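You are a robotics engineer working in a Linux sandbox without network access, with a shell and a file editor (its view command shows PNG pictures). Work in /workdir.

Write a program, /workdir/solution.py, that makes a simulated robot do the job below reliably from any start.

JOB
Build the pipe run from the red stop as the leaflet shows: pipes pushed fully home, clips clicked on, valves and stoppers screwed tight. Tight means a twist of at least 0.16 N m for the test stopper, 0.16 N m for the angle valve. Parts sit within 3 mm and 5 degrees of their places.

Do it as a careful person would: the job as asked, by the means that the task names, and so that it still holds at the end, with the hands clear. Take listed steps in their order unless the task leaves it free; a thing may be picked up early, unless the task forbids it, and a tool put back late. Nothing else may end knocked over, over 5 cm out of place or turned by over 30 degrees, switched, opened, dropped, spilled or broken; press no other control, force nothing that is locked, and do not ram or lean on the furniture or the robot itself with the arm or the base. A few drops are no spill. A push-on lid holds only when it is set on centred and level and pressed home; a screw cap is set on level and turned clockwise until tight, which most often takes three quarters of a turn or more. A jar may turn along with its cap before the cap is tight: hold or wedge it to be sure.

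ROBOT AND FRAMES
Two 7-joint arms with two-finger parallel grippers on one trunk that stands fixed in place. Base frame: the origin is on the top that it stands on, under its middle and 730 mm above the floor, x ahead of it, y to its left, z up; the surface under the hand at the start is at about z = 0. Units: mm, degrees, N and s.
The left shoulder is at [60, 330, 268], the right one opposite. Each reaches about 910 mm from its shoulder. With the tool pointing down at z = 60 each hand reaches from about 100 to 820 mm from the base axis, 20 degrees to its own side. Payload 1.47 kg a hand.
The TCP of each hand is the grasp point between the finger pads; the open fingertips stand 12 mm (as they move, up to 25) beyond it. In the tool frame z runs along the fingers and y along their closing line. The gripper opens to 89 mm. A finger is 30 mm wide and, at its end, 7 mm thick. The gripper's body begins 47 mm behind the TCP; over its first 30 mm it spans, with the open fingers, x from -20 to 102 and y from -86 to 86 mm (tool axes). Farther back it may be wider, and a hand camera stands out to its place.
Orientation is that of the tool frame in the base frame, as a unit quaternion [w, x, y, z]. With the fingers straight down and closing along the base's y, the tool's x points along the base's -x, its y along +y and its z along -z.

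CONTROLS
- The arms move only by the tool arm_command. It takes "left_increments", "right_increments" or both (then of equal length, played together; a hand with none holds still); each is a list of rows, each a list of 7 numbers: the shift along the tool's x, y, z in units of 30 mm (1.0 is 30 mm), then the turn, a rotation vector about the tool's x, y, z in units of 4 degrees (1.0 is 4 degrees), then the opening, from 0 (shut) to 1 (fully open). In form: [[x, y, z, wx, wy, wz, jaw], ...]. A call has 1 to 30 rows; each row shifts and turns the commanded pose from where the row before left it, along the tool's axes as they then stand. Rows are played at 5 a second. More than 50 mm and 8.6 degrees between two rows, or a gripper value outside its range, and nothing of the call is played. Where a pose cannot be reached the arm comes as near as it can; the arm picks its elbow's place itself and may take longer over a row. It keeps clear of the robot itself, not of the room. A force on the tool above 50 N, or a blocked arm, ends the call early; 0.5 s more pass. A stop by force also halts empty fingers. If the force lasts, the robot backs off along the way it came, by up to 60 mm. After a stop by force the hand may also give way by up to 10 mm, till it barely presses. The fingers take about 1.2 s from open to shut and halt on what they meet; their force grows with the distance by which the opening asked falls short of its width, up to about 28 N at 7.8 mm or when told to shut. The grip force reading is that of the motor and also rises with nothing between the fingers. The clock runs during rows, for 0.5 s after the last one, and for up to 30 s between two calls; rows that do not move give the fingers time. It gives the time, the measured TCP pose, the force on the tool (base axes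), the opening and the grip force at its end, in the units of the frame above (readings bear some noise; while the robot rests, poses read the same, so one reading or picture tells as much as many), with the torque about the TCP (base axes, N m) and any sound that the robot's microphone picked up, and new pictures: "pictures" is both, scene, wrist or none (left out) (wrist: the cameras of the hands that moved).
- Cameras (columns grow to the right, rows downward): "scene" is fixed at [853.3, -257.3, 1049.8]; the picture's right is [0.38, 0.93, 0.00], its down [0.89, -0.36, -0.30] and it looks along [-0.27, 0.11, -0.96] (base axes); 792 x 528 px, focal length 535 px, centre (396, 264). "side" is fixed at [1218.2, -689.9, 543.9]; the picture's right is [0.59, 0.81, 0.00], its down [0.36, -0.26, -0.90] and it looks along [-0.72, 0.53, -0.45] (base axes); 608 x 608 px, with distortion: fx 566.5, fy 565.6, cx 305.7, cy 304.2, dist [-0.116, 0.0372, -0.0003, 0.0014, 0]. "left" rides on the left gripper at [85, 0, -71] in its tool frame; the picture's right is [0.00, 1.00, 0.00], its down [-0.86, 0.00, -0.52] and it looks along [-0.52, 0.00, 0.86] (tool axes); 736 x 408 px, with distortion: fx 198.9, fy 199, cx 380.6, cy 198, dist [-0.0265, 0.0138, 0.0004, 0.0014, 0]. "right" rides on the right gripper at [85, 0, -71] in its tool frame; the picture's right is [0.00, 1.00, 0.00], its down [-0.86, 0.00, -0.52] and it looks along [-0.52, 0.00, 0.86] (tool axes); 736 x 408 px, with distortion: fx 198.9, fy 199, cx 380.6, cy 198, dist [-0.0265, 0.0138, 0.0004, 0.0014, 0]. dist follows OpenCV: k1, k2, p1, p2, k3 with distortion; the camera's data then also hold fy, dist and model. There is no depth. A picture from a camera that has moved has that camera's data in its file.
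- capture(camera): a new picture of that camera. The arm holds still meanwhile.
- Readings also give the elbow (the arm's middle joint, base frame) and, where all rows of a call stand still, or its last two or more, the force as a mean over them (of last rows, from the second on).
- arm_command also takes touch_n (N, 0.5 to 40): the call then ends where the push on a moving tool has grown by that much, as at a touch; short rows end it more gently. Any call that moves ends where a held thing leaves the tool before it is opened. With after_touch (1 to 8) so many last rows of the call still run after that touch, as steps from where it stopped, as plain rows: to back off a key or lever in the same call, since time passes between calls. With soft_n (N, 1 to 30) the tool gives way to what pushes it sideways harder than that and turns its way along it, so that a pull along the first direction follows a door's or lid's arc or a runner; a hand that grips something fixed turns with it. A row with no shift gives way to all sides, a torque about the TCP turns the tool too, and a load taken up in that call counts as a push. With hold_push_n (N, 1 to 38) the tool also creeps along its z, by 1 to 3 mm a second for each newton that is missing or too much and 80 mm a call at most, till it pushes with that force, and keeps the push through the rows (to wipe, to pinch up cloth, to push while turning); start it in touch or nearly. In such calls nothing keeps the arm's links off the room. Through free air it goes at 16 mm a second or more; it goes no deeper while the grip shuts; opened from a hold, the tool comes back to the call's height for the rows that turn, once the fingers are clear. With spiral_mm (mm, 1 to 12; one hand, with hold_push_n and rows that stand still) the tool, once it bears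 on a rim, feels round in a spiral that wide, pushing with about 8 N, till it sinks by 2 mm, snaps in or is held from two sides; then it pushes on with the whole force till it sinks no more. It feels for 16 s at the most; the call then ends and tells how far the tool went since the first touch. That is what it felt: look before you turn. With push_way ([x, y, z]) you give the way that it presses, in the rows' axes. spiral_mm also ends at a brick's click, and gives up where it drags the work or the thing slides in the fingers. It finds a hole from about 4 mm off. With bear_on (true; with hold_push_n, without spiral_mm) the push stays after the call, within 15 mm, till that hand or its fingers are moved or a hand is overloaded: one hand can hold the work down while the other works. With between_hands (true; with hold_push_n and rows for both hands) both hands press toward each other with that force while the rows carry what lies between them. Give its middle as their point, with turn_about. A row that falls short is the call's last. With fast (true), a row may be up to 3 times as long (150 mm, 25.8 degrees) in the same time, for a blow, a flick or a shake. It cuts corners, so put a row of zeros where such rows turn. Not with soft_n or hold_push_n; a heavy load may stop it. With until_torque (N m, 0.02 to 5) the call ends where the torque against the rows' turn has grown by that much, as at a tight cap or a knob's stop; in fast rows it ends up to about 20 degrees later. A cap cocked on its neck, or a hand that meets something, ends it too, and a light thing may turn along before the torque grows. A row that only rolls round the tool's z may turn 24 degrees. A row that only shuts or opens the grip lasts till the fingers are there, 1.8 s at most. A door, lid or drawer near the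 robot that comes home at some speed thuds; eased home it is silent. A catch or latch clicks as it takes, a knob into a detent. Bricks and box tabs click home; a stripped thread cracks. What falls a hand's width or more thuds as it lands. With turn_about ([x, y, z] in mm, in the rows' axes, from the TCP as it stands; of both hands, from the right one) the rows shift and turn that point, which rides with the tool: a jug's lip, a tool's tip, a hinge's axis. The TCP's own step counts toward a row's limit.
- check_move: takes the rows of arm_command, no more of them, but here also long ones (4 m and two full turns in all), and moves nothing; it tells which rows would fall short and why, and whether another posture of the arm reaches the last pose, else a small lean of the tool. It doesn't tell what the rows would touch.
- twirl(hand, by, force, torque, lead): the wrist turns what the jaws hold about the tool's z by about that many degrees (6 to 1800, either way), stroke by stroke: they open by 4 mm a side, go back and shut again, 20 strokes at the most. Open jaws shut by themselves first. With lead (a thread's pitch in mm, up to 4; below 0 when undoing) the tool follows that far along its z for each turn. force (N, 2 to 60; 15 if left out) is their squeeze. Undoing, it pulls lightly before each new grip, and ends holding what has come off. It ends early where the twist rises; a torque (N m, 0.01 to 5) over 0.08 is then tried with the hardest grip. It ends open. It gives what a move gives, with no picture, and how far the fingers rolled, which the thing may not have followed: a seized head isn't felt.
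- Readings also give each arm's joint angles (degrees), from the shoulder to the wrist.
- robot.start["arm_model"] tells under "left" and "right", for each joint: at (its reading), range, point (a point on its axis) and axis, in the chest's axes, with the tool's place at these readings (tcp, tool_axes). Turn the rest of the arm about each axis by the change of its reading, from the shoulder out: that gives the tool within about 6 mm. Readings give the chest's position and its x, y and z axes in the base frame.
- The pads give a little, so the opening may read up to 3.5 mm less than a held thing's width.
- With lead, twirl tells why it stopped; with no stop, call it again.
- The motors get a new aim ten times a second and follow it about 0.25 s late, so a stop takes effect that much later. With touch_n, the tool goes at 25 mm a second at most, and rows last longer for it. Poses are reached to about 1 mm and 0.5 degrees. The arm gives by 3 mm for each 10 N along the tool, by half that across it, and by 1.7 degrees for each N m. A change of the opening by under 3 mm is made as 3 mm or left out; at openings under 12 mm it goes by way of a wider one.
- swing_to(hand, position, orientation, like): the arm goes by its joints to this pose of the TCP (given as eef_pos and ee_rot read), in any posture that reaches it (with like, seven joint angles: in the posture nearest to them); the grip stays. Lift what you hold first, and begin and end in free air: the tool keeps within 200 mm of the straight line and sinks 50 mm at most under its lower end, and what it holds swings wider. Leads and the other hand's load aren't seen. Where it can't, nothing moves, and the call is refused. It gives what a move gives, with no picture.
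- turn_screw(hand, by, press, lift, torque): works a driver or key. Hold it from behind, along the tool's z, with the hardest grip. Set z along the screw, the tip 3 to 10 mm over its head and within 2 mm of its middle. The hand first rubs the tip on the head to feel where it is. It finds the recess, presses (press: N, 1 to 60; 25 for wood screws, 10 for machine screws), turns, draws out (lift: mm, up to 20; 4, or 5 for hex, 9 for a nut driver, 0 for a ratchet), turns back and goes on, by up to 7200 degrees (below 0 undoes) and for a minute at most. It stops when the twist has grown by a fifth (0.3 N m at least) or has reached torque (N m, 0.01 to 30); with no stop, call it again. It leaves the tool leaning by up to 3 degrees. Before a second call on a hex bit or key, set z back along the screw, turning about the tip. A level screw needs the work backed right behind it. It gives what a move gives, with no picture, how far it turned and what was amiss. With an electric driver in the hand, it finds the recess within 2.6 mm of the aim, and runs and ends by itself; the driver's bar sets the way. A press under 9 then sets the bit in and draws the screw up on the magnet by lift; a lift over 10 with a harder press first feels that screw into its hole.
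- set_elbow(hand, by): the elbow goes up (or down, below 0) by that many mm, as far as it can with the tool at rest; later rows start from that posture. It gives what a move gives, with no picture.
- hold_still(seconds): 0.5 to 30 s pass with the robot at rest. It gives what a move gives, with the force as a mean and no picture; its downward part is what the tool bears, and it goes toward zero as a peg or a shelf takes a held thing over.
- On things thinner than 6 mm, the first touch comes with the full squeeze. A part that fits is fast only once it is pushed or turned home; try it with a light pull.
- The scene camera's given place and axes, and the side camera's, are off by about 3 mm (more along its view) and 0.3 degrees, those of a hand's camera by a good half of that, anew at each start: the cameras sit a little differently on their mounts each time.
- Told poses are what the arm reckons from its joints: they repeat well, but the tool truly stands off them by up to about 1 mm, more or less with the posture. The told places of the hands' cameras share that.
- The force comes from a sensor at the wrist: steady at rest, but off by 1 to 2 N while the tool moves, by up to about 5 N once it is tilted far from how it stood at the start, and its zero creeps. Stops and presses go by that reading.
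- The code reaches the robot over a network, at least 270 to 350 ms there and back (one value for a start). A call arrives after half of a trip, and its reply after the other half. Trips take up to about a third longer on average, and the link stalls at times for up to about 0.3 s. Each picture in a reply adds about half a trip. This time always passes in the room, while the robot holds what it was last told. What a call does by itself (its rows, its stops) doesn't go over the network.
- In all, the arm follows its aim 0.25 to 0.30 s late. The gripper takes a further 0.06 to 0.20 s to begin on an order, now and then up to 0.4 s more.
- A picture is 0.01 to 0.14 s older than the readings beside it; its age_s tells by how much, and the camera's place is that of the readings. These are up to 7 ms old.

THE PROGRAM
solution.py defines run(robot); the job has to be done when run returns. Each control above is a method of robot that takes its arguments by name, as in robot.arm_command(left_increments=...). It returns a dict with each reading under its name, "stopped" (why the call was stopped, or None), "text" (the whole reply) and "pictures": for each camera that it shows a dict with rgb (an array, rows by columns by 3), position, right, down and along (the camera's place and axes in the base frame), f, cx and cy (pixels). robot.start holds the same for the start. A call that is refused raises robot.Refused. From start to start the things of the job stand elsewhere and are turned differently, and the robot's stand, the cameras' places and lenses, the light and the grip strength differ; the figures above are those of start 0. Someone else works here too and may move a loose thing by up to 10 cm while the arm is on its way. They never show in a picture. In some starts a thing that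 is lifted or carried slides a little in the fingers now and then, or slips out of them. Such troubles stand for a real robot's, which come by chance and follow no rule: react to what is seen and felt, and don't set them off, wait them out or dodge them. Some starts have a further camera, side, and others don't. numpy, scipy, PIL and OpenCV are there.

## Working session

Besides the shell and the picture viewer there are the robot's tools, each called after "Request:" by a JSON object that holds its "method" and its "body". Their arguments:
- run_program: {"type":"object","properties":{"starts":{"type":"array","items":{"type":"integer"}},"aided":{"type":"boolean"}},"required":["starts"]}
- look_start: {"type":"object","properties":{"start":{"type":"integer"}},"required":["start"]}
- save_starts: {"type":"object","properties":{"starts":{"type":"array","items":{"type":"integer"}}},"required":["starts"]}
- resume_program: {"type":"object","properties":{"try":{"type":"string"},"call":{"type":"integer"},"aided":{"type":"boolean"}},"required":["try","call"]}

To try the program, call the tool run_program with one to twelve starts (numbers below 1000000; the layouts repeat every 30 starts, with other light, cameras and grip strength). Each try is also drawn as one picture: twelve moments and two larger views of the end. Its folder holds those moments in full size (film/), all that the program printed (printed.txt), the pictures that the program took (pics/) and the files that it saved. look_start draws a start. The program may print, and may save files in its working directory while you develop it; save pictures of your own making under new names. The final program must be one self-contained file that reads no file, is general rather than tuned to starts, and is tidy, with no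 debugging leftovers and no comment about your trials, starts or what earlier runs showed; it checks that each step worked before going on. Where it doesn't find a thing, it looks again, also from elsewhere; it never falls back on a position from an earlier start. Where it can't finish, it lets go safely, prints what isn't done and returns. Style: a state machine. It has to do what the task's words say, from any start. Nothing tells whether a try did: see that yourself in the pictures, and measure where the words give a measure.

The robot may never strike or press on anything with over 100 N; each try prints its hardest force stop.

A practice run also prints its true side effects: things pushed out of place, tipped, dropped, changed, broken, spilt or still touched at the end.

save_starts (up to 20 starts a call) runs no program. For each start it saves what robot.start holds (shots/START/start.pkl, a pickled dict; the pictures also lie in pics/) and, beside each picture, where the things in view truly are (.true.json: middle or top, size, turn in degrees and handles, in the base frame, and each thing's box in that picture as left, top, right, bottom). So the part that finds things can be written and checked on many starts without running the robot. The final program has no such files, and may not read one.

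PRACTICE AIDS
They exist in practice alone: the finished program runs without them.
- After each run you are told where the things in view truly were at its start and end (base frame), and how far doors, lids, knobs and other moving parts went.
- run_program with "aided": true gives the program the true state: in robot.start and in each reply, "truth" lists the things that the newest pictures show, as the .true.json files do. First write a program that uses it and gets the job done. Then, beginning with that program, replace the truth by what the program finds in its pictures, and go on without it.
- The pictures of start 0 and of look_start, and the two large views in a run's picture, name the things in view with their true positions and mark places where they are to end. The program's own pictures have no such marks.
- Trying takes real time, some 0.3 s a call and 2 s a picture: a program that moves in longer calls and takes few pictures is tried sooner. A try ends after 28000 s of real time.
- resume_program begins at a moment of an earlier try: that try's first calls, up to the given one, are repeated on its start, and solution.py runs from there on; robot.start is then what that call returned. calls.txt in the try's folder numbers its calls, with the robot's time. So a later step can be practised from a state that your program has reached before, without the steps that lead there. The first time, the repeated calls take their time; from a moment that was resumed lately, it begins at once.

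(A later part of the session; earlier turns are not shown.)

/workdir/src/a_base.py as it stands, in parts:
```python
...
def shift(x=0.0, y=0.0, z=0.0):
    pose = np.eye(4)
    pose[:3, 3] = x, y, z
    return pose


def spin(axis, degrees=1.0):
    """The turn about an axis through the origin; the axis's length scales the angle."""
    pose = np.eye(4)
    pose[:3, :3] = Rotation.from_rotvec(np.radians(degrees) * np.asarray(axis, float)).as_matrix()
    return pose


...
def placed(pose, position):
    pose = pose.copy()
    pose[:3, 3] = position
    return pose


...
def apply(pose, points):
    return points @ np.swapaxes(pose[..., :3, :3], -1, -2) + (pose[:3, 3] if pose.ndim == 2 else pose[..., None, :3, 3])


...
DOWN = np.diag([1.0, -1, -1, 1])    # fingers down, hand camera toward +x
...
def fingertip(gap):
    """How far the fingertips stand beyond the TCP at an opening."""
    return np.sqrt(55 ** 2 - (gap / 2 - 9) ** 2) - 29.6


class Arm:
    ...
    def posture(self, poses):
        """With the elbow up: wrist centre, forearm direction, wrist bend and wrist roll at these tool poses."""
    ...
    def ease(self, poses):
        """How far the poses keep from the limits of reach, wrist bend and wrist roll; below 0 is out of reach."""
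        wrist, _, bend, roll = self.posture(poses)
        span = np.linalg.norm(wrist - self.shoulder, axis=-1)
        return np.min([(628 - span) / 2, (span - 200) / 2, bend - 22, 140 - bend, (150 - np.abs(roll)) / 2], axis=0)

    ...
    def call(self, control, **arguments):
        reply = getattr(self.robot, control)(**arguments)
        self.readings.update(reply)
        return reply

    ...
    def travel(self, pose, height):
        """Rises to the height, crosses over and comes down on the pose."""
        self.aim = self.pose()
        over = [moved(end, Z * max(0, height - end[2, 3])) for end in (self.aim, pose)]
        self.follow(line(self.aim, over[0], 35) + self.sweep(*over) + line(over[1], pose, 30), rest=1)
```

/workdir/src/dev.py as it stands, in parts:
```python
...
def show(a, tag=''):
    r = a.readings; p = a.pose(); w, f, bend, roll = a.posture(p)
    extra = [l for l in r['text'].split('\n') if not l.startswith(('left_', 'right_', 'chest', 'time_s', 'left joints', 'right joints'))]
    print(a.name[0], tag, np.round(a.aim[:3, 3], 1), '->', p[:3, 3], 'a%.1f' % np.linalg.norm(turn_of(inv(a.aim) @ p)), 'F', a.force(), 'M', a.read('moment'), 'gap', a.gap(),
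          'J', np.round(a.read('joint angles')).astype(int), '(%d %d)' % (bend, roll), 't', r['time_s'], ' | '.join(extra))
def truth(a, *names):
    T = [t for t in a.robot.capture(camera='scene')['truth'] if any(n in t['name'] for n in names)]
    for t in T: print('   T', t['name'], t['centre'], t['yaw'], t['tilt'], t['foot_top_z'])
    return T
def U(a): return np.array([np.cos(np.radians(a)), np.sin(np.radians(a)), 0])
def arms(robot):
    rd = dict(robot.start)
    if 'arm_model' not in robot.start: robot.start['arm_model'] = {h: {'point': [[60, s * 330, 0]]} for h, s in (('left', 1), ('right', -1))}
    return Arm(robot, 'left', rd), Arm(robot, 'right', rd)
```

```bash
cd /workdir; ./pr | sed 's/F \[.*gap//' | cut -c1-200
```

```text
l park [330. 540. 330.] -> [329. 540.1 330.1] a0.1  88.7 J [ 2 -32 -30 125 -16 84 -112] (81 -127) t 5.0 
l elbow [330. 540. 330.] -> [329.1 539.9 330.1] a0.1  88.7 J [ -8 -30 -22 126 -11 82 -117] (81 -127) t 6.3 left hand out of reach, approached as far as the arm can: row 1
[-45. 335. 546.9]
r park [ 330. -540. 330.] -> [ 330.7 -540.2 330.1] a0.2  88.7 J [ 33 -47 -47 123 -32 93 -95] (81 128) t 11.6 
r elbow [ 330. -540. 330.] -> [ 330.8 -539.9 329.6] a0.3  88.7 J [ -7 -29 -23 125 -11 82 -117] (81 128) t 13.3 right hand out of reach, approached as far as the arm can: row 1
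[ -43. -338.1 547.2]
l opper0 [572. 303. 95.] -> [572.6 301.9 95.6] a0.0  88.7 J [ 11 18 -8 117 4 45 -112] (44 -109) t 18.2 
l opper0 [572. 303. 95.] -> [572.1 303.6 95.9] a0.3  88.7 J [ 24 19 -22 117 10 45 -7] (44 0) t 23.4 
l opper0 [572. 303. 95.] -> [572.1 303.6 94. ] a0.4  88.7 J [ 40 24 -40 116 21 48 96] (45 109) t 28.8 
l valve0 [701. 301. 95.] -> [700.7 300.9 94.8] a0.2  88.7 J [ 27 47 -35 79 28 63 95] (58 109) t 32.0 
l valve0 [701. 301. 95.] -> [701.3 300.7 95.5] a0.2  88.7 J [ 14 42 -15 80 12 60 -6] (58 0) t 37.2 
l valve0 [701. 301. 95.] -> [701.6 301.2 95.4] a0.3  88.7 J [ -2 42 7 80 -5 59 -107] (58 -110) t 42.4 
l elbow0 [330. 239. 95.] -> [329.2 237.7 93.9] a0.2  88.7 J [ 9 -24 11 164 7 39 -71] (38 -65) t 46.6 
l elbow0 [330. 239. 95.] -> [330.1 239. 95.3] a0.2  88.7 J [ -2 -25 23 164 14 41 -11] (39 0) t 50.6 
l elbow0 [330. 239. 95.] -> [330.3 239.1 94.8] a0.2  88.7 J [-20 -30 43 163 30 44 82] (39 103) t 55.6 
l clip0 [703. 203. 95.] -> [702.3 203. 95. ] a0.3  88.7 J [-13 51 38 74 -32 66 126] (60 109) t 60.0 
l clip0 [703. 203. 95.] -> [703. 203.7 95.1] a0.2  88.7 J [-21 58 54 72 -46 72 22] (61 0) t 65.3 
l clip0 [703. 203. 95.] -> [702.9 203.6 95.1] a0.3  88.7 J [-26 65 67 71 -59 78 -84] (60 -109) t 70.5 
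l s tee0 [635. 129. 95.] -> [634.9 128.5 95.4] a0.5  88.7 J [-27 61 70 87 -58 74 -79] (54 -110) t 73.3 
l s tee0 [635. 129. 95.] -> [635. 128.8 95.6] a0.3  88.7 J [-21 50 56 88 -45 66 25] (54 0) t 78.5 
l s tee0 [635. 129. 95.] -> [634.7 128.9 95.6] a0.3  88.7 J [-11 42 39 90 -29 59 127] (54 109) t 83.8 
l pipe0 [560. 115. 95.] -> [560.1 114.5 94.4] a0.5  88.7 J [-15 31 44 108 -27 52 129] (47 110) t 86.3 
l pipe0 [560. 115. 95.] -> [560.3 115. 94.7] a0.3  88.7 J [-30 42 63 107 -44 59 28] (47 0) t 91.5 
l pipe0 [560. 115. 95.] -> [560.6 114.7 94.8] a0.4  88.7 J [-36 56 76 105 -59 70 -74] (47 -109) t 96.8 
l park [330. 540. 330.] -> [330.7 540.3 331.3] a0.2  88.7 J [-124 67 132 120 -47 110 -78] (81 -127) t 102.2 
r valve0 [ 525. -398. 95.] -> [ 525.7 -399.9 95.1] a0.3  88.7 J [-14 11 6 127 -2 42 111] (42 -109) t 111.7 
r valve0 [ 525. -398. 95.] -> [ 525.1 -397.6 95.6] a0.5  88.7 J [-27 12 19 127 -6 42 4] (41 0) t 116.9 the right upper arm leant on something, up to 5 N
r valve0 [ 525. -398. 95.] -> [ 525. -397.7 95.2] a0.5  88.7 J [ -38 13 30 127 -9 42 -104] (41 110) t 122.2 
r s tee0 [ 691. -374. 95.] -> [ 691.3 -374.6 95.5] a0.6  88.7 J [-24 43 28 83 -22 60 -97] (57 109) t 125.4 
r s tee0 [ 691. -374. 95.] -> [ 691.8 -374.9 95.8] a0.4  88.7 J [-10 40 7 83 -5 58 3] (57 0) t 130.6 
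r s tee0 [ 691. -374. 95.] -> [ 690.4 -373.9 93.9] a0.3  88.7 J [ 6 40 -14 84 11 58 104] (56 -109) t 135.8 
r clip0 [ 519. -295. 95.] -> [ 518.8 -294.6 94.6] a0.5  88.7 J [ 16 10 -11 129 2 41 109] (41 -110) t 139.2 
r clip0 [ 519. -295. 95.] -> [ 518.6 -294.4 94.3] a0.2  88.7 J [ 5 10 -1 129 0 41 0] (40 0) t 144.4 
r clip0 [ 519. -295. 95.] -> [ 519.1 -294.8 94.5] a0.4  88.7 J [ -5 10 9 129 -2 41 -109] (40 110) t 149.7 
r elbow0 [ 421. -287. 95.] -> [ 420.2 -287. 95.2] a0.3  88.7 J [ -4 -7 10 149 2 38 -112] (37 110) t 152.7 
r elbow0 [ 421. -287. 95.] -> [ 420.9 -286.8 95.2] a0.2  88.7 J [-11 -7 18 149 4 38 -3] (37 0) t 157.9 
r elbow0 [ 421. -287. 95.] -> [ 420.5 -287.2 95.4] a0.1  88.7 J [-19 -8 26 149 5 38 106] (38 -110) t 163.1 
r rail0 [ 465. -210. 95.] -> [ 465.4 -209.1 94.9] a0.3  88.7 J [-14 4 30 137 -3 39 112] (39 -109) t 165.9 
r rail0 [ 465. -210. 95.] -> [ 464.9 -210.9 94.4] a0.4  88.7 J [-17 4 33 137 -4 40 3] (39 0) t 171.1 
r rail0 [ 465. -210. 95.] -> [ 465.2 -210.2 94.9] a0.4  88.7 J [ -29 5 46 138 -5 39 -106] (39 110) t 176.2 
r clip0 [ 695. -189. 95.] -> [ 695. -189.3 94.9] a0.3  88.7 J [ -9 48 32 76 -26 64 -97] (60 110) t 180.0 
r clip0 [ 695. -189. 95.] -> [ 695.5 -188.8 95.4] a0.2  88.7 J [ 4 44 13 76 -10 61 6] (60 0) t 185.2 
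r clip0 [ 695. -189. 95.] -> [ 694.9 -188.5 95. ] a0.1  88.7 J [ 18 44 -8 77 6 60 107] (60 -110) t 190.4 
r opper0 [ 611. -180. 95.] -> [ 610.9 -180.6 94.2] a0.3  88.7 J [ 22 28 -8 102 5 50 107] (49 -110) t 193.5 
r opper0 [ 611. -180. 95.] -> [ 610.6 -180.7 96.2] a0.4  88.7 J [ 4 28 13 102 -8 50 5] (50 0) t 198.7 
r opper0 [ 611. -180. 95.] -> [ 610.9 -179.8 94.9] a0.5  88.7 J [-12 32 32 101 -20 53 -97] (50 110) t 204.0 
r rail0 [465. -10. 95.] -> [465. -10.8 93.4] a0.4  88.7 J [ -1 24 42 116 -22 47 -94] (44 109) t 207.6 
r rail0 [465. -10. 95.] -> [465.7 -10.1 95.3] a0.3  88.7 J [ 16 20 23 116 -11 46 7] (45 0) t 212.8 
r rail0 [465. -10. 95.] -> [465.6 -10.2 95.3] a0.2  88.7 J [ 33 19 6 116 -3 45 112] (45 -110) t 218.0 
r park [ 330. -540. 330.] -> [ 330.1 -541. 328.4] a0.2  88.7 J [ 28 -44 -45 124 -29 91 -98] (80 127) t 228.1 
```

```bash
cd /workdir; grep -h -o "t [0-9.]* .*[a-z].*" runs/018_start10/printed.txt | head; ls runs/018_start9/film runs/018_start9/pics | head -30; grep leaflet /tmp/all.txt | cut -c1-70; python3 -c "
import cv2,numpy as np,glob
f=sorted(glob.glob('runs/018_start9/film/*'))
cv2.imwrite('v/a.png',np.vstack([np.hstack([cv2.imread(x) for x in f[4:6]]),np.hstack([cv2.imread(x) for x in f[6:8]])]))"
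```

```text
t 7.0 left hand out of reach, approached as far as the arm can: row 1
t 13.0 right hand out of reach, approached as far as the arm can: row 1
runs/018_start9/film:
00_0s.png
01_14s.png
02_29s.png
03_51s.png
04_70s.png
05_84s.png
06_102s.png
07_117s.png
08_144s.png
09_176s.png
10_199s.png
11_228s.png

runs/018_start9/pics:
000_left.json
000_left.png
000_right.json
000_right.png
000_scene.json
000_scene.png
000_side.json
000_side.png
007_scene.json
007_scene.png
008_side.json
008_side.png
010_left.json
010_left.png
013_left.json
    leaflet [222.0, -22.0, 133.0] [420.0, 193.0, 265.0] 93.0 0
    leaflet [229.0, -161.0, 133.0] [420.0, 193.0, 265.0] 91.0 0
    leaflet [213.0, 38.0, 133.0] [420.0, 193.0, 265.0] 98.0 0
    leaflet [226.0, -83.0, 133.0] [420.0, 193.0, 265.0] 91.0 0
    leaflet [205.0, 7.0, 133.0] [420.0, 193.0, 265.0] 90.0 0
    leaflet [210.0, -82.0, 133.0] [420.0, 193.0, 265.0] 90.0 0
    leaflet [203.0, -45.0, 133.0] [420.0, 193.0, 265.0] 88.0 0
    leaflet [222.0, -92.0, 133.0] [420.0, 193.0, 265.0] 92.0 0
    leaflet [203.0, -36.0, 133.0] [420.0, 193.0, 265.0] 101.0 0
    leaflet [239.0, 83.0, 133.0] [420.0, 193.0, 265.0] 91.0 0
    leaflet [207.0, 13.0, 133.0] [420.0, 193.0, 265.0] 98.0 0
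    leaflet [226.0, 11.0, 133.0] [420.0, 193.0, 265.0] 95.0 0
    leaflet [222.0, -27.0, 133.0] [420.0, 193.0, 265.0] 92.0 0
    leaflet [208.0, 12.0, 133.0] [420.0, 193.0, 265.0] 85.0 0
    leaflet [204.0, 30.0, 133.0] [420.0, 193.0, 265.0] 94.0 0
    leaflet [216.0, 39.0, 133.0] [420.0, 193.0, 265.0] 83.0 0
    leaflet [204.0, 35.0, 133.0] [420.0, 193.0, 265.0] 95.0 0
```

View /workdir/v/a.png

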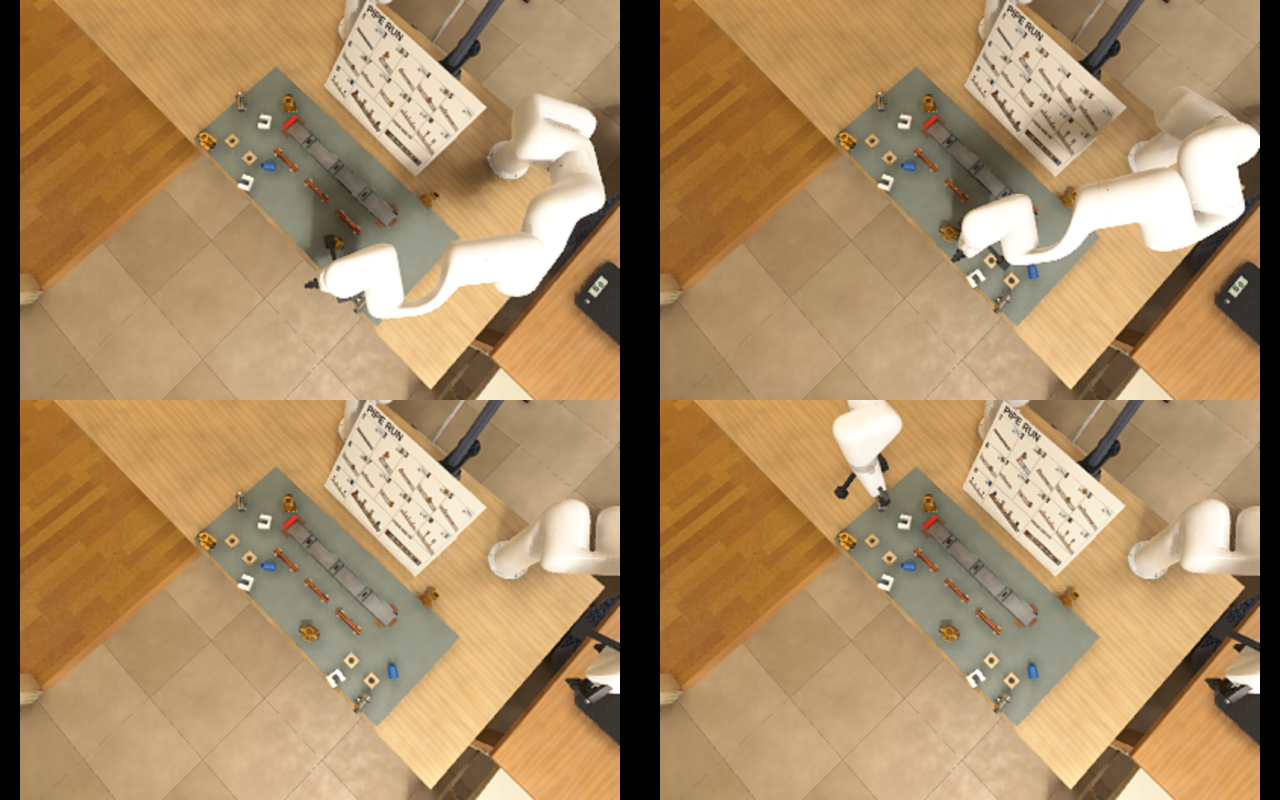

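```bash
cd /workdir && ls && ls src runs && cat src/a_base.py
```

```text
__pycache__
geo.py
lib0.py
lib1.py
mdl.py
pics
pr
runs
shots
solution.py
src
start0
truthlib.py
v
runs:
002_start1
004_start1
005_start1
006_start1
007_start1
008_start1
009_start1
010_start1
011_start1
012_start1
013_start1
014_start1
015_start1
016_start1
017_start10
017_start9
018_start10
018_start9

src:
a_base.py
dev.py
t_collect.py
import numpy as np
import cv2
from scipy.spatial.transform import Rotation

# ----------------------------------------------------------------- geometry
# Poses are 4 x 4 matrices in the base frame; units are mm, degrees and N.

X, Y, Z = np.eye(3)


def unit(v):
    return v / (np.linalg.norm(v, axis=-1, keepdims=True) + 1e-12)


def dot(a, b):
    return np.sum(a * b, axis=-1)


def wrap(angle):
    return (angle + 180) % 360 - 180


def bearing(v):
    return np.degrees(np.arctan2(v[..., 1], v[..., 0]))


def angle_between(a, b):
    return np.degrees(np.arccos(np.clip(dot(unit(a), unit(b)), -1, 1)))


def shift(x=0.0, y=0.0, z=0.0):
    pose = np.eye(4)
    pose[:3, 3] = x, y, z
    return pose


def spin(axis, degrees=1.0):
    """The turn about an axis through the origin; the axis's length scales the angle."""
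    pose = np.eye(4)
    pose[:3, :3] = Rotation.from_rotvec(np.radians(degrees) * np.asarray(axis, float)).as_matrix()
    return pose


def turn_of(pose):
    return np.degrees(Rotation.from_matrix(pose[:3, :3]).as_rotvec())


def tipped(a, b):
    """The smallest turn that takes direction a to direction b."""
    return spin(unit(np.cross(a, b) + 1e-9 * Y), angle_between(a, b))


def placed(pose, position):
    pose = pose.copy()
    pose[:3, 3] = position
    return pose


def moved(pose, offset):
    return placed(pose, pose[:3, 3] + offset)


def apply(pose, points):
    return points @ np.swapaxes(pose[..., :3, :3], -1, -2) + (pose[:3, 3] if pose.ndim == 2 else pose[..., None, :3, 3])


inv = np.linalg.inv
DOWN = np.diag([1.0, -1, -1, 1])    # fingers down, hand camera toward +x


def line(start, end, step):
    """Poses from start (left out) to end, at most step mm and 8 degrees apart."""
    way, turn = end[:3, 3] - start[:3, 3], turn_of(inv(start) @ end)
    count = int(max(np.linalg.norm(way) / step, np.linalg.norm(turn) / 8)) + 1
    return [moved(start @ spin(turn, k / count), way * k / count) for k in range(1, count + 1)]


# --------------------------------------------------------------------- arms

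FULL_GAP = 88.9


class Setback(Exception):
    """Something did not go as planned; the step is looked at afresh."""


def fingertip(gap):
    """How far the fingertips stand beyond the TCP at an opening."""
    return np.sqrt(55 ** 2 - (gap / 2 - 9) ** 2) - 29.6


class Arm:
    """One arm: its reach, its commanded pose and its moves."""

    UPPER, FORE, FORE_BEND, WRIST_BACK, WRIST_OUT = 297.7, 351.2, np.radians(12.75), 247.0, 76.0

    def __init__(self, robot, name, readings):
        self.robot, self.name, self.readings = robot, name, readings
        self.shoulder = np.add(robot.start["chest position"], robot.start["arm_model"][name]["point"][0])
        self.side = np.sign(self.shoulder[1])
        self.aim = self.pose()
        self.opening = min(self.gap(), FULL_GAP)

    def read(self, what):
        return np.array(self.readings[f"{self.name}_{what}"], float)

    def pose(self):
        pose = shift(*self.read("eef_pos"))
        pose[:3, :3] = Rotation.from_quat(np.roll(self.read("ee_rot"), -1)).as_matrix()
        return pose

    def gap(self):
        return float(self.read("finger_gap"))

    def force(self):
        return self.read("contact_force")

    def posture(self, poses):
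        """With the elbow up: wrist centre, forearm direction, wrist bend and wrist roll at these tool poses."""
        along, camera = poses[..., :3, 2], poses[..., :3, 0]
        forearm = unit((poses[..., :3, 3] - self.shoulder) * (1, 1, 0))
        for _ in range(8):
            out = unit(forearm - dot(forearm, along)[..., None] * along)
            wrist = poses[..., :3, 3] - self.WRIST_BACK * along - self.WRIST_OUT * out
            span = np.linalg.norm(wrist - self.shoulder, axis=-1, keepdims=True)
            ray = (wrist - self.shoulder) / span
            cosine = (self.FORE ** 2 + span ** 2 - self.UPPER ** 2) / (2 * self.FORE * span)
            dip = np.arccos(np.clip(cosine, -1, 1)) + self.FORE_BEND
            forearm = ray * np.cos(dip) - unit(Z - ray[..., 2:] * ray) * np.sin(dip)
        roll = np.degrees(np.arctan2(-dot(np.cross(out, camera), along), dot(out, camera)))
        return wrist, forearm, angle_between(forearm, along), roll

    def ease(self, poses):
        """How far the poses keep from the limits of reach, wrist bend and wrist roll; below 0 is out of reach."""
        wrist, _, bend, roll = self.posture(poses)
        span = np.linalg.norm(wrist - self.shoulder, axis=-1)
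        return np.min([(628 - span) / 2, (span - 200) / 2, bend - 22, 140 - bend, (150 - np.abs(roll)) / 2], axis=0)

    def sweep(self, start, end):
        """Poses from start to end that roll the wrist the way round that its joint allows."""
        ends = []
        for pose in start, end:
            lean = tipped(-Z, pose[:3, 2])
            heading = bearing((inv(lean) @ pose)[:3, 0]) - bearing(pose[:3, 3] - self.shoulder)
            roll = self.posture(pose)[3]
            ends.append(np.r_[pose[:3, 3], turn_of(lean), roll + wrap(heading - roll)])
        poses = [start]
        change = ends[1] - ends[0]
        count = int(max(np.linalg.norm(change[:3]) / 38, (np.linalg.norm(change[3:6]) + abs(change[6])) / 7)) + 1
        for k in range(1, count + 1):
            now = ends[0] + change * k / count
            turn = spin(now[3:6]) @ spin(Z, now[6] + bearing(now[:3] - self.shoulder)) @ DOWN
            poses += line(poses[-1], placed(turn, now[:3]), 45)
        return poses[1:]

    def call(self, control, **arguments):
        reply = getattr(self.robot, control)(**arguments)
        self.readings.update(reply)
        return reply

    def play(self, poses, rest=0, **options):
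        """Runs through the poses, then rests for some rows. Returns why it was stopped, or None."""
        rows = []
        for pose in list(poses) + [poses[-1] if len(poses) else self.aim] * rest:
            step = inv(self.aim) @ pose
            rows.append(np.r_[step[:3, 3] / 30, turn_of(step) / 4, self.opening / FULL_GAP].round(6).tolist())
            self.aim = pose
        for first in range(0, len(rows), 30):
            reply = self.call("arm_command", **{f"{self.name}_increments": rows[first:first + 30]}, **options)
            if reply["stopped"]:
                self.aim = self.pose()
                return reply["stopped"]
        return None

    def follow(self, poses, rest=0):
        stopped = self.play(poses, rest)
        if stopped:
            raise Setback(stopped)

    def move(self, pose, step=30, rest=0):
        self.follow(line(self.aim, pose, step), rest)

    def nudge(self, offset, step=30, rest=0):
        self.move(moved(self.aim, offset), step, rest)

    def settle(self, pose, within=0.35):
        """Goes to a pose in free air and corrects what the joints' friction leaves."""
        self.move(pose, rest=1)
        for _ in range(5):
            error = pose[:3, 3] - self.pose()[:3, 3]
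            if np.abs(error * (1, 1, 0.6)).max() < within:
                break
            self.nudge(0.8 * error, rest=1)
        self.aim = placed(self.aim, self.pose()[:3, 3])

    def feel(self, offset, force=4.0, step=1.5):
        """Moves by the offset or until a touch. Tells whether there was one."""
        stopped = self.play(line(self.aim, moved(self.aim, offset), step), touch_n=force)
        if stopped and "force on the tool changed" not in stopped:
            raise Setback(stopped)
        return bool(stopped)

    def grip(self, opening):
        self.opening = min(opening, FULL_GAP)
        self.follow([], rest=1)

    def travel(self, pose, height):
        """Rises to the height, crosses over and comes down on the pose."""
        self.aim = self.pose()
        over = [moved(end, Z * max(0, height - end[2, 3])) for end in (self.aim, pose)]
        self.follow(line(self.aim, over[0], 35) + self.sweep(*over) + line(over[1], pose, 30), rest=1)
```

```bash
cd /workdir && cat src/dev.py && cat src/t_collect.py && cat truthlib.py && cat geo.py && cat pr
```

```text
import pickle
def show(a, tag=''):
    r = a.readings; p = a.pose(); w, f, bend, roll = a.posture(p)
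    extra = [l for l in r['text'].split('\n') if not l.startswith(('left_', 'right_', 'chest', 'time_s', 'left joints', 'right joints'))]
    print(a.name[0], tag, np.round(a.aim[:3, 3], 1), '->', p[:3, 3], 'a%.1f' % np.linalg.norm(turn_of(inv(a.aim) @ p)), 'F', a.force(), 'M', a.read('moment'), 'gap', a.gap(),
          'J', np.round(a.read('joint angles')).astype(int), '(%d %d)' % (bend, roll), 't', r['time_s'], ' | '.join(extra))
def truth(a, *names):
    T = [t for t in a.robot.capture(camera='scene')['truth'] if any(n in t['name'] for n in names)]
    for t in T: print('   T', t['name'], t['centre'], t['yaw'], t['tilt'], t['foot_top_z'])
    return T
def U(a): return np.array([np.cos(np.radians(a)), np.sin(np.radians(a)), 0])
def arms(robot):
    rd = dict(robot.start)
    if 'arm_model' not in robot.start: robot.start['arm_model'] = {h: {'point': [[60, s * 330, 0]]} for h, s in (('left', 1), ('right', -1))}
    return Arm(robot, 'left', rd), Arm(robot, 'right', rd)


def run(robot):
    l, r = arms(robot)
    for a in (l, r):
        a.travel(placed(spin(Z, -90 * a.side) @ DOWN, [330, 540 * a.side, 330]), 330); show(a, 'park'); a.call('set_elbow', hand=a.name, by=150); show(a, 'elbow'); print(a.read('elbow'))
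    T = robot.capture(camera='scene')['truth']
    if 'side' in robot.start['pictures']: robot.capture(camera='side')
    y0 = np.mean([t['centre'][1] for t in T if 'copper' in t['name']])
    T = [t for t in T if any(k in t['name'] for k in ('brass', 'clip', 'valve', 'stopper'))]
    T += [dict(name='rail', centre=[465, y0 + d, 25]) for d in (-190, 10)] + [dict(name='pipe', centre=[560, y0 + 135, 27])]
    log = []
    for a in (l, r):
        mine = sorted([t for t in T if (t['centre'][1] > 0) == (a is l)], key=lambda t: -abs(t['centre'][1]))
        way = 1
        for t in mine:
            c = np.array(t['centre'], float); az = bearing(c - a.shoulder)
            for k, h in enumerate((-110 * way, 0, 110 * way)):
                for lean in range(0, 40, 5):
                    P = placed(spin(U(az - 90), lean) @ spin(Z, az + h) @ DOWN, c) @ shift(0, 0, -(95 - c[2]) / np.cos(np.radians(lean)))
                    if a.ease(P) > 0 and a.ease(moved(P, Z * 40)) > -3: break
                if c[0] < 420 and abs(c[1] - y0) < 300 and k != 1:
                    P = placed(spin(Z, np.sign(h) * 85) @ DOWN, [c[0], c[1], 95])
                try: a.travel(P, 130 if k == 0 else 0)
                except Setback as e: print('SETBACK', e)
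                show(a, t['name'][-5:] + str(lean))
                q = robot.capture(camera=a.name)
                pic = dict(q['pictures'][a.name]); pic['rgb'] = cv2.imencode('.png', pic['rgb'])[1]
                log.append(dict(target=t, pic=pic, truth=q['truth'], pose=a.pose(), hand=a.name))
            way = -way
        a.travel(placed(spin(Z, -90 * a.side) @ DOWN, [330, 540 * a.side, 330]), 200); show(a, 'park')
    pickle.dump(log, open('views.pkl', 'wb'))
import json,glob,numpy as np
def things(s):
    out=[]
    for f in glob.glob(f'/workdir/shots/{s}/pics/*.true.json'):
        for t in json.load(open(f))['things']:
            if not any(o['name']==t['name'] and np.allclose(o['centre'],t['centre'],atol=2) for o in out): out.append(t)
    return out
import numpy as np, cv2, pickle
from lib0 import *
def project(c,P):
    P=np.asarray(P,float); d=P-c['position']
    z=d@c['along']; x=d@c['right']/z; y=d@c['down']/z
    if 'dist' in c:
        k1,k2,p1,p2,k3=c['dist']; r=x*x+y*y; s=1+r*(k1+r*(k2+r*k3))
        x,y=x*s+2*p1*x*y+p2*(r+2*x*x), y*s+p1*(r+2*y*y)+2*p2*x*y
    return np.stack([c['cx']+c['f']*x,c['cy']+c.get('fy',c['f'])*y],-1)
def ortho(c,cx,cy,z,half=40,sc=6,yaw=0,grid=10):
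    n=int(2*half*sc); a=(np.arange(n)+.5)/sc-half
    U,V=np.meshgrid(a,-a)
    R=rot('z',yaw)
    P=np.stack([U,V,0*U],-1)@R.T+[cx,cy,z]
    uv=project(c,P).astype(np.float32)-0.5
    im=cv2.remap(c['rgb'][:,:,::-1],uv[...,0],uv[...,1],cv2.INTER_CUBIC)
    if grid:
        o=im.copy()
        for g in range(-half//grid*grid,half+1,grid):
            k=int((g+half)*sc); cv2.line(o,(k,0),(k,n),(255,255,0) if g else (0,0,255),1); cv2.line(o,(0,k),(n,k),(255,255,0) if g else (0,0,255),1)
        im=cv2.addWeighted(im,.7,o,.3,0)
    return im
def L(run,n): return pickle.load(open(f'runs/{run}/{n}.pkl','rb'))
#!/bin/bash
cat runs/$(ls runs | tail -1)/printed.txt | sed 's/the force on the tool changed by as much as was asked.*got/TOUCH/; s/ (right hand)//; s/ (left hand)//; s/  */ /g' | cut -c1-${1:-300}
```

View /workdir/start0/pics/000_scene.png

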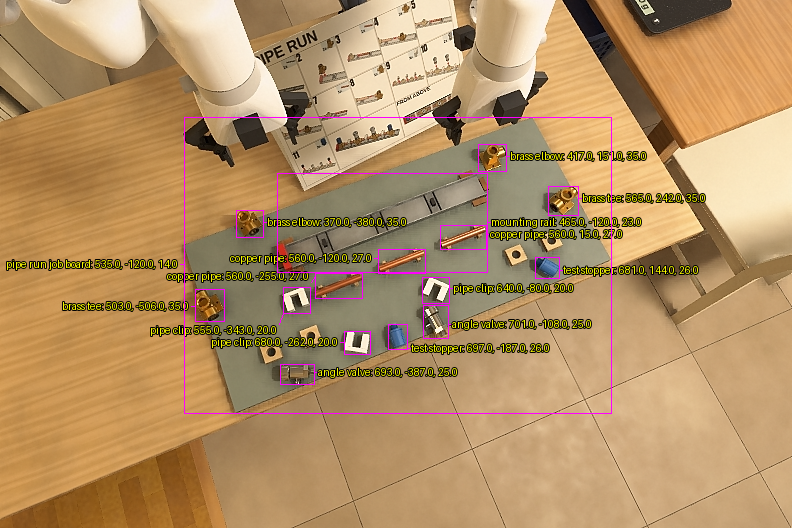

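```bash
cd /workdir && ls runs/018_start9 runs/018_start9/pics | head -80; ls runs/016_start1; cat mdl.py; ls v | head -100
```

```text
runs/018_start9:
calls.txt
film
film.png
pics
printed.txt
solution.py
views.pkl

runs/018_start9/pics:
000_left.json
000_left.png
000_right.json
000_right.png
000_scene.json
000_scene.png
000_side.json
000_side.png
007_scene.json
007_scene.png
008_side.json
008_side.png
010_left.json
010_left.png
013_left.json
013_left.png
016_left.json
016_left.png
018_left.json
018_left.png
021_left.json
021_left.png
024_left.json
024_left.png
026_left.json
026_left.png
029_left.json
029_left.png
032_left.json
032_left.png
034_left.json
034_left.png
037_left.json
037_left.png
040_left.json
040_left.png
042_left.json
042_left.png
045_left.json
045_left.png
048_left.json
048_left.png
050_left.json
050_left.png
053_left.json
053_left.png
056_left.json
056_left.png
062_right.json
062_right.png
065_right.json
065_right.png
067_right.json
067_right.png
070_right.json
070_right.png
072_right.json
072_right.png
075_right.json
075_right.png
077_right.json
077_right.png
080_right.json
080_right.png
082_right.json
082_right.png
085_right.json
085_right.png
087_right.json
087_right.png
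block_a_left.pkl
block_b_left.pkl
calls.txt
clip_a_left.pkl
clip_b_left.pkl
film
film.png
pics
printed.txt
solution.py
stop_a_right.pkl
stop_b_right.pkl
valve_a_left.pkl
valve_b_left.pkl
import numpy as np, cv2
from geo import *
AX={'z':np.eye(3),'x':np.array([[0,0,1.],[1,0,0],[0,1,0]]),'y':np.array([[0,1.,0],[0,0,1],[1,0,0]])}
class Prism:
    def __init__(s,outline,lo,hi,axis='z',at=(0,0,0),smooth=False):
        o=np.array(outline,float); n=len(o); F=AX[axis]; at=np.array(at,float)
        e=np.roll(o,-1,0)-o; N=np.c_[e[:,1],-e[:,0],np.zeros(n)]; N/=np.linalg.norm(N,axis=1)[:,None]
        a=np.c_[o,np.full(n,lo)]; b=np.c_[o,np.full(n,hi)]; up=np.tile([0,0,1.],(n,1))
        A=np.vstack([a,b,a]); B=np.vstack([np.roll(a,-1,0),np.roll(b,-1,0),b])
        n1=np.vstack([N,N,N]); n2=np.vstack([-up,up,np.roll(N,1,0)]); sharp=np.r_[np.ones(2*n,bool),np.full(n,not smooth)]
        Ln=np.linalg.norm(B-A,axis=1); k=np.maximum(1,np.round(Ln/1.5)).astype(int); i=np.repeat(np.arange(3*n),k)
        t=np.concatenate([(np.arange(m)+.5)/m for m in k])
        s.P=(A[i]+(B-A)[i]*t[:,None])@F.T+at; s.T=((B-A)/Ln[:,None])[i]@F.T; s.n1=n1[i]@F.T; s.n2=n2[i]@F.T; s.sharp=sharp[i]
        s.N=np.vstack([N,[[0,0,-1],[0,0,1]]])@F.T; s.D=np.einsum('ij,ij->i',s.N,np.vstack([a,a[:1],b[:1]])@F.T+at)
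        s.V=np.vstack([a,b])@F.T+at
    def span(s,P,d,shrink):
        den=d@s.N.T; num=s.D-shrink-P@s.N.T; den=np.where(np.abs(den)<1e-9,1e-9,den); t=num/den
        return np.where(den<0,t,-np.inf).max(1),np.where(den>0,t,np.inf).min(1)
def box(x0,x1,y0,y1,z0,z1): return Prism([(x0,y0),(x1,y0),(x1,y1),(x0,y1)],z0,z1)
def cyl(r,lo,hi,axis='z',at=(0,0,0),n=36,ph=0):
    a=(np.arange(n)+ph)*2*np.pi/n
    return Prism(np.c_[np.cos(a),np.sin(a)]*r,lo,hi,axis,at,n>8)
class Model:
    def __init__(s,solids):
        s.solids=solids
        for k in('P','T','n1','n2','sharp','V'): setattr(s,k,np.concatenate([getattr(o,k) for o in solids]))
    def edges(s,eye):
        v=eye-s.P; f1=np.einsum('ij,ij->i',s.n1,v)>0; f2=np.einsum('ij,ij->i',s.n2,v)>0
        k=(f1^f2)|(f1&f2&s.sharp)
        P,T,v,rim=s.P[k],s.T[k],v[k],(f1^f2)[k]; v=v/np.linalg.norm(v,axis=1)[:,None]
        out=np.cross(T,v); out/=np.linalg.norm(out,axis=1)[:,None]+1e-9; out*=np.sign(np.einsum('ij,ij->i',out,s.n1[k]+s.n2[k]))[:,None]
        seen=np.ones(len(P),bool); outer=rim.copy()
        for o in s.solids:
            a,b=o.span(P,v,0.1); seen&=~((b>a)&(b>0))
            a,b=o.span(P+out*0.6,v,0); outer&=~(b>a)
        return P[seen],T[seen],out[seen],outer[seen]
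def draw(c,M,R,t,sc=6,half=65,ctr=None):
    P,T,o,outer=M.edges(R.T@(c['position']-t)); uv=project(c,P@R.T+t)
    m=(uv.min(0)+uv.max(0))/2 if ctr is None else project(c,ctr)
    A=np.array([[sc,0,sc*(half-m[0]+.5)-.5],[0,sc,sc*(half-m[1]+.5)-.5]])
    im=cv2.warpAffine(c['rgb'][:,:,::-1],A,(int(2*half*sc),int(2*half*sc)),flags=cv2.INTER_CUBIC)
    for p,ou in zip((uv-m+half)*sc-.5,outer): cv2.circle(im,(int(p[0]*16),int(p[1]*16)),18,(0,255,0) if ou else (255,0,255),-1,cv2.LINE_AA,4)
    return im
def sample(im,uv):
    uv=(uv-0.5).astype(np.float32); sh=uv.shape[:-1]
    if uv.ndim==2: uv=uv[None]
    return cv2.remap(im,uv[...,0],uv[...,1],cv2.INTER_LINEAR,borderMode=cv2.BORDER_REPLICATE).reshape(*sh,-1)
def score(c,M,R,t):
    if 'lab' not in c: c['lab']=cv2.cvtColor(cv2.GaussianBlur(c['rgb'].astype(np.float32)/255,(0,0),.6),cv2.COLOR_RGB2Lab)
    P,T,o,outer=M.edges(R.T@(c['position']-t)); W=P@R.T+t; uv=project(c,W); tg=project(c,W+T@R.T*.5)-uv
    w=np.linalg.norm(tg,axis=1); n=np.c_[tg[:,1],-tg[:,0]]/w[:,None]
    g=np.linalg.norm(sample(c['lab'],uv+n*.6)-sample(c['lab'],uv-n*.6),axis=1)
    return (np.sqrt(g)*w).sum(),w.sum()
a.png
b.png
sc0.jpg
sc1.jpg
sc2.jpg
sc3.jpg
sc4.jpg
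```

```bash
cd /workdir && cat > src/t_clip.py <<'EOF'


def frame(z, x, origin):
    P = np.eye(4); P[:3, :3] = np.c_[x, np.cross(z, x), z]; P[:3, 3] = origin; return P
def snap(a, name):
    q = a.robot.capture(camera=a.name); pickle.dump(q['pictures'][a.name], open(name + '.pkl', 'wb'))
def low(T, gap):
    t = fingertip(gap); return apply(T, np.array([[x, y, t] for x in (-15, 15) for y in (-gap / 2 - 7, gap / 2 + 7)]))[:, 2].min()
def run(robot):
    l, r = arms(robot)
    r.travel(placed(spin(Z, 90) @ DOWN, [330, -540, 330]), 330)
    l.call('set_elbow', hand='left', by=150); show(l, 'elbow')
    c = np.array([516, 252, 20.]); legs = U(35)
    P = frame(-legs, Z, c + 18 * legs)
    best = []
    for beta in (30, 35, 40, 45, 50, 55, 60, 65):
        for flip in (0, 180):
            G = shift(0, 0, 24) @ spin(Y, beta) @ DOWN @ spin(Z, flip)
            G = G @ shift(0, 0, -(13.5 - low(P @ G, 43)) / abs((P @ G)[2, 2]))
            print(beta, flip, (P @ G)[:3, 3].round(1), l.ease(P @ G).round(), 'camz', (P @ G)[2, 0].round(2), np.round(l.posture(P @ G)[2:]))
    beta, flip = 60, 180
    G = shift(0, 0, 24) @ spin(Y, beta) @ DOWN @ spin(Z, flip)
    G = G @ shift(0, 0, -(13.5 - low(P @ G, 43)) / abs((P @ G)[2, 2]))
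    for h in range(0, 360, 30):
        Q = placed(spin(Z, h), [570, 130, 12]); print(h, l.ease(Q @ G).round(), np.round(l.posture(Q @ G)[2:]), (Q @ G)[:3, 2].round(2))
    truth(l, 'clip', 'valve', 'stopper')
EOF
cat src/a_base.py src/dev.py src/t_clip.py > solution.py
```

```text
(no output)
```

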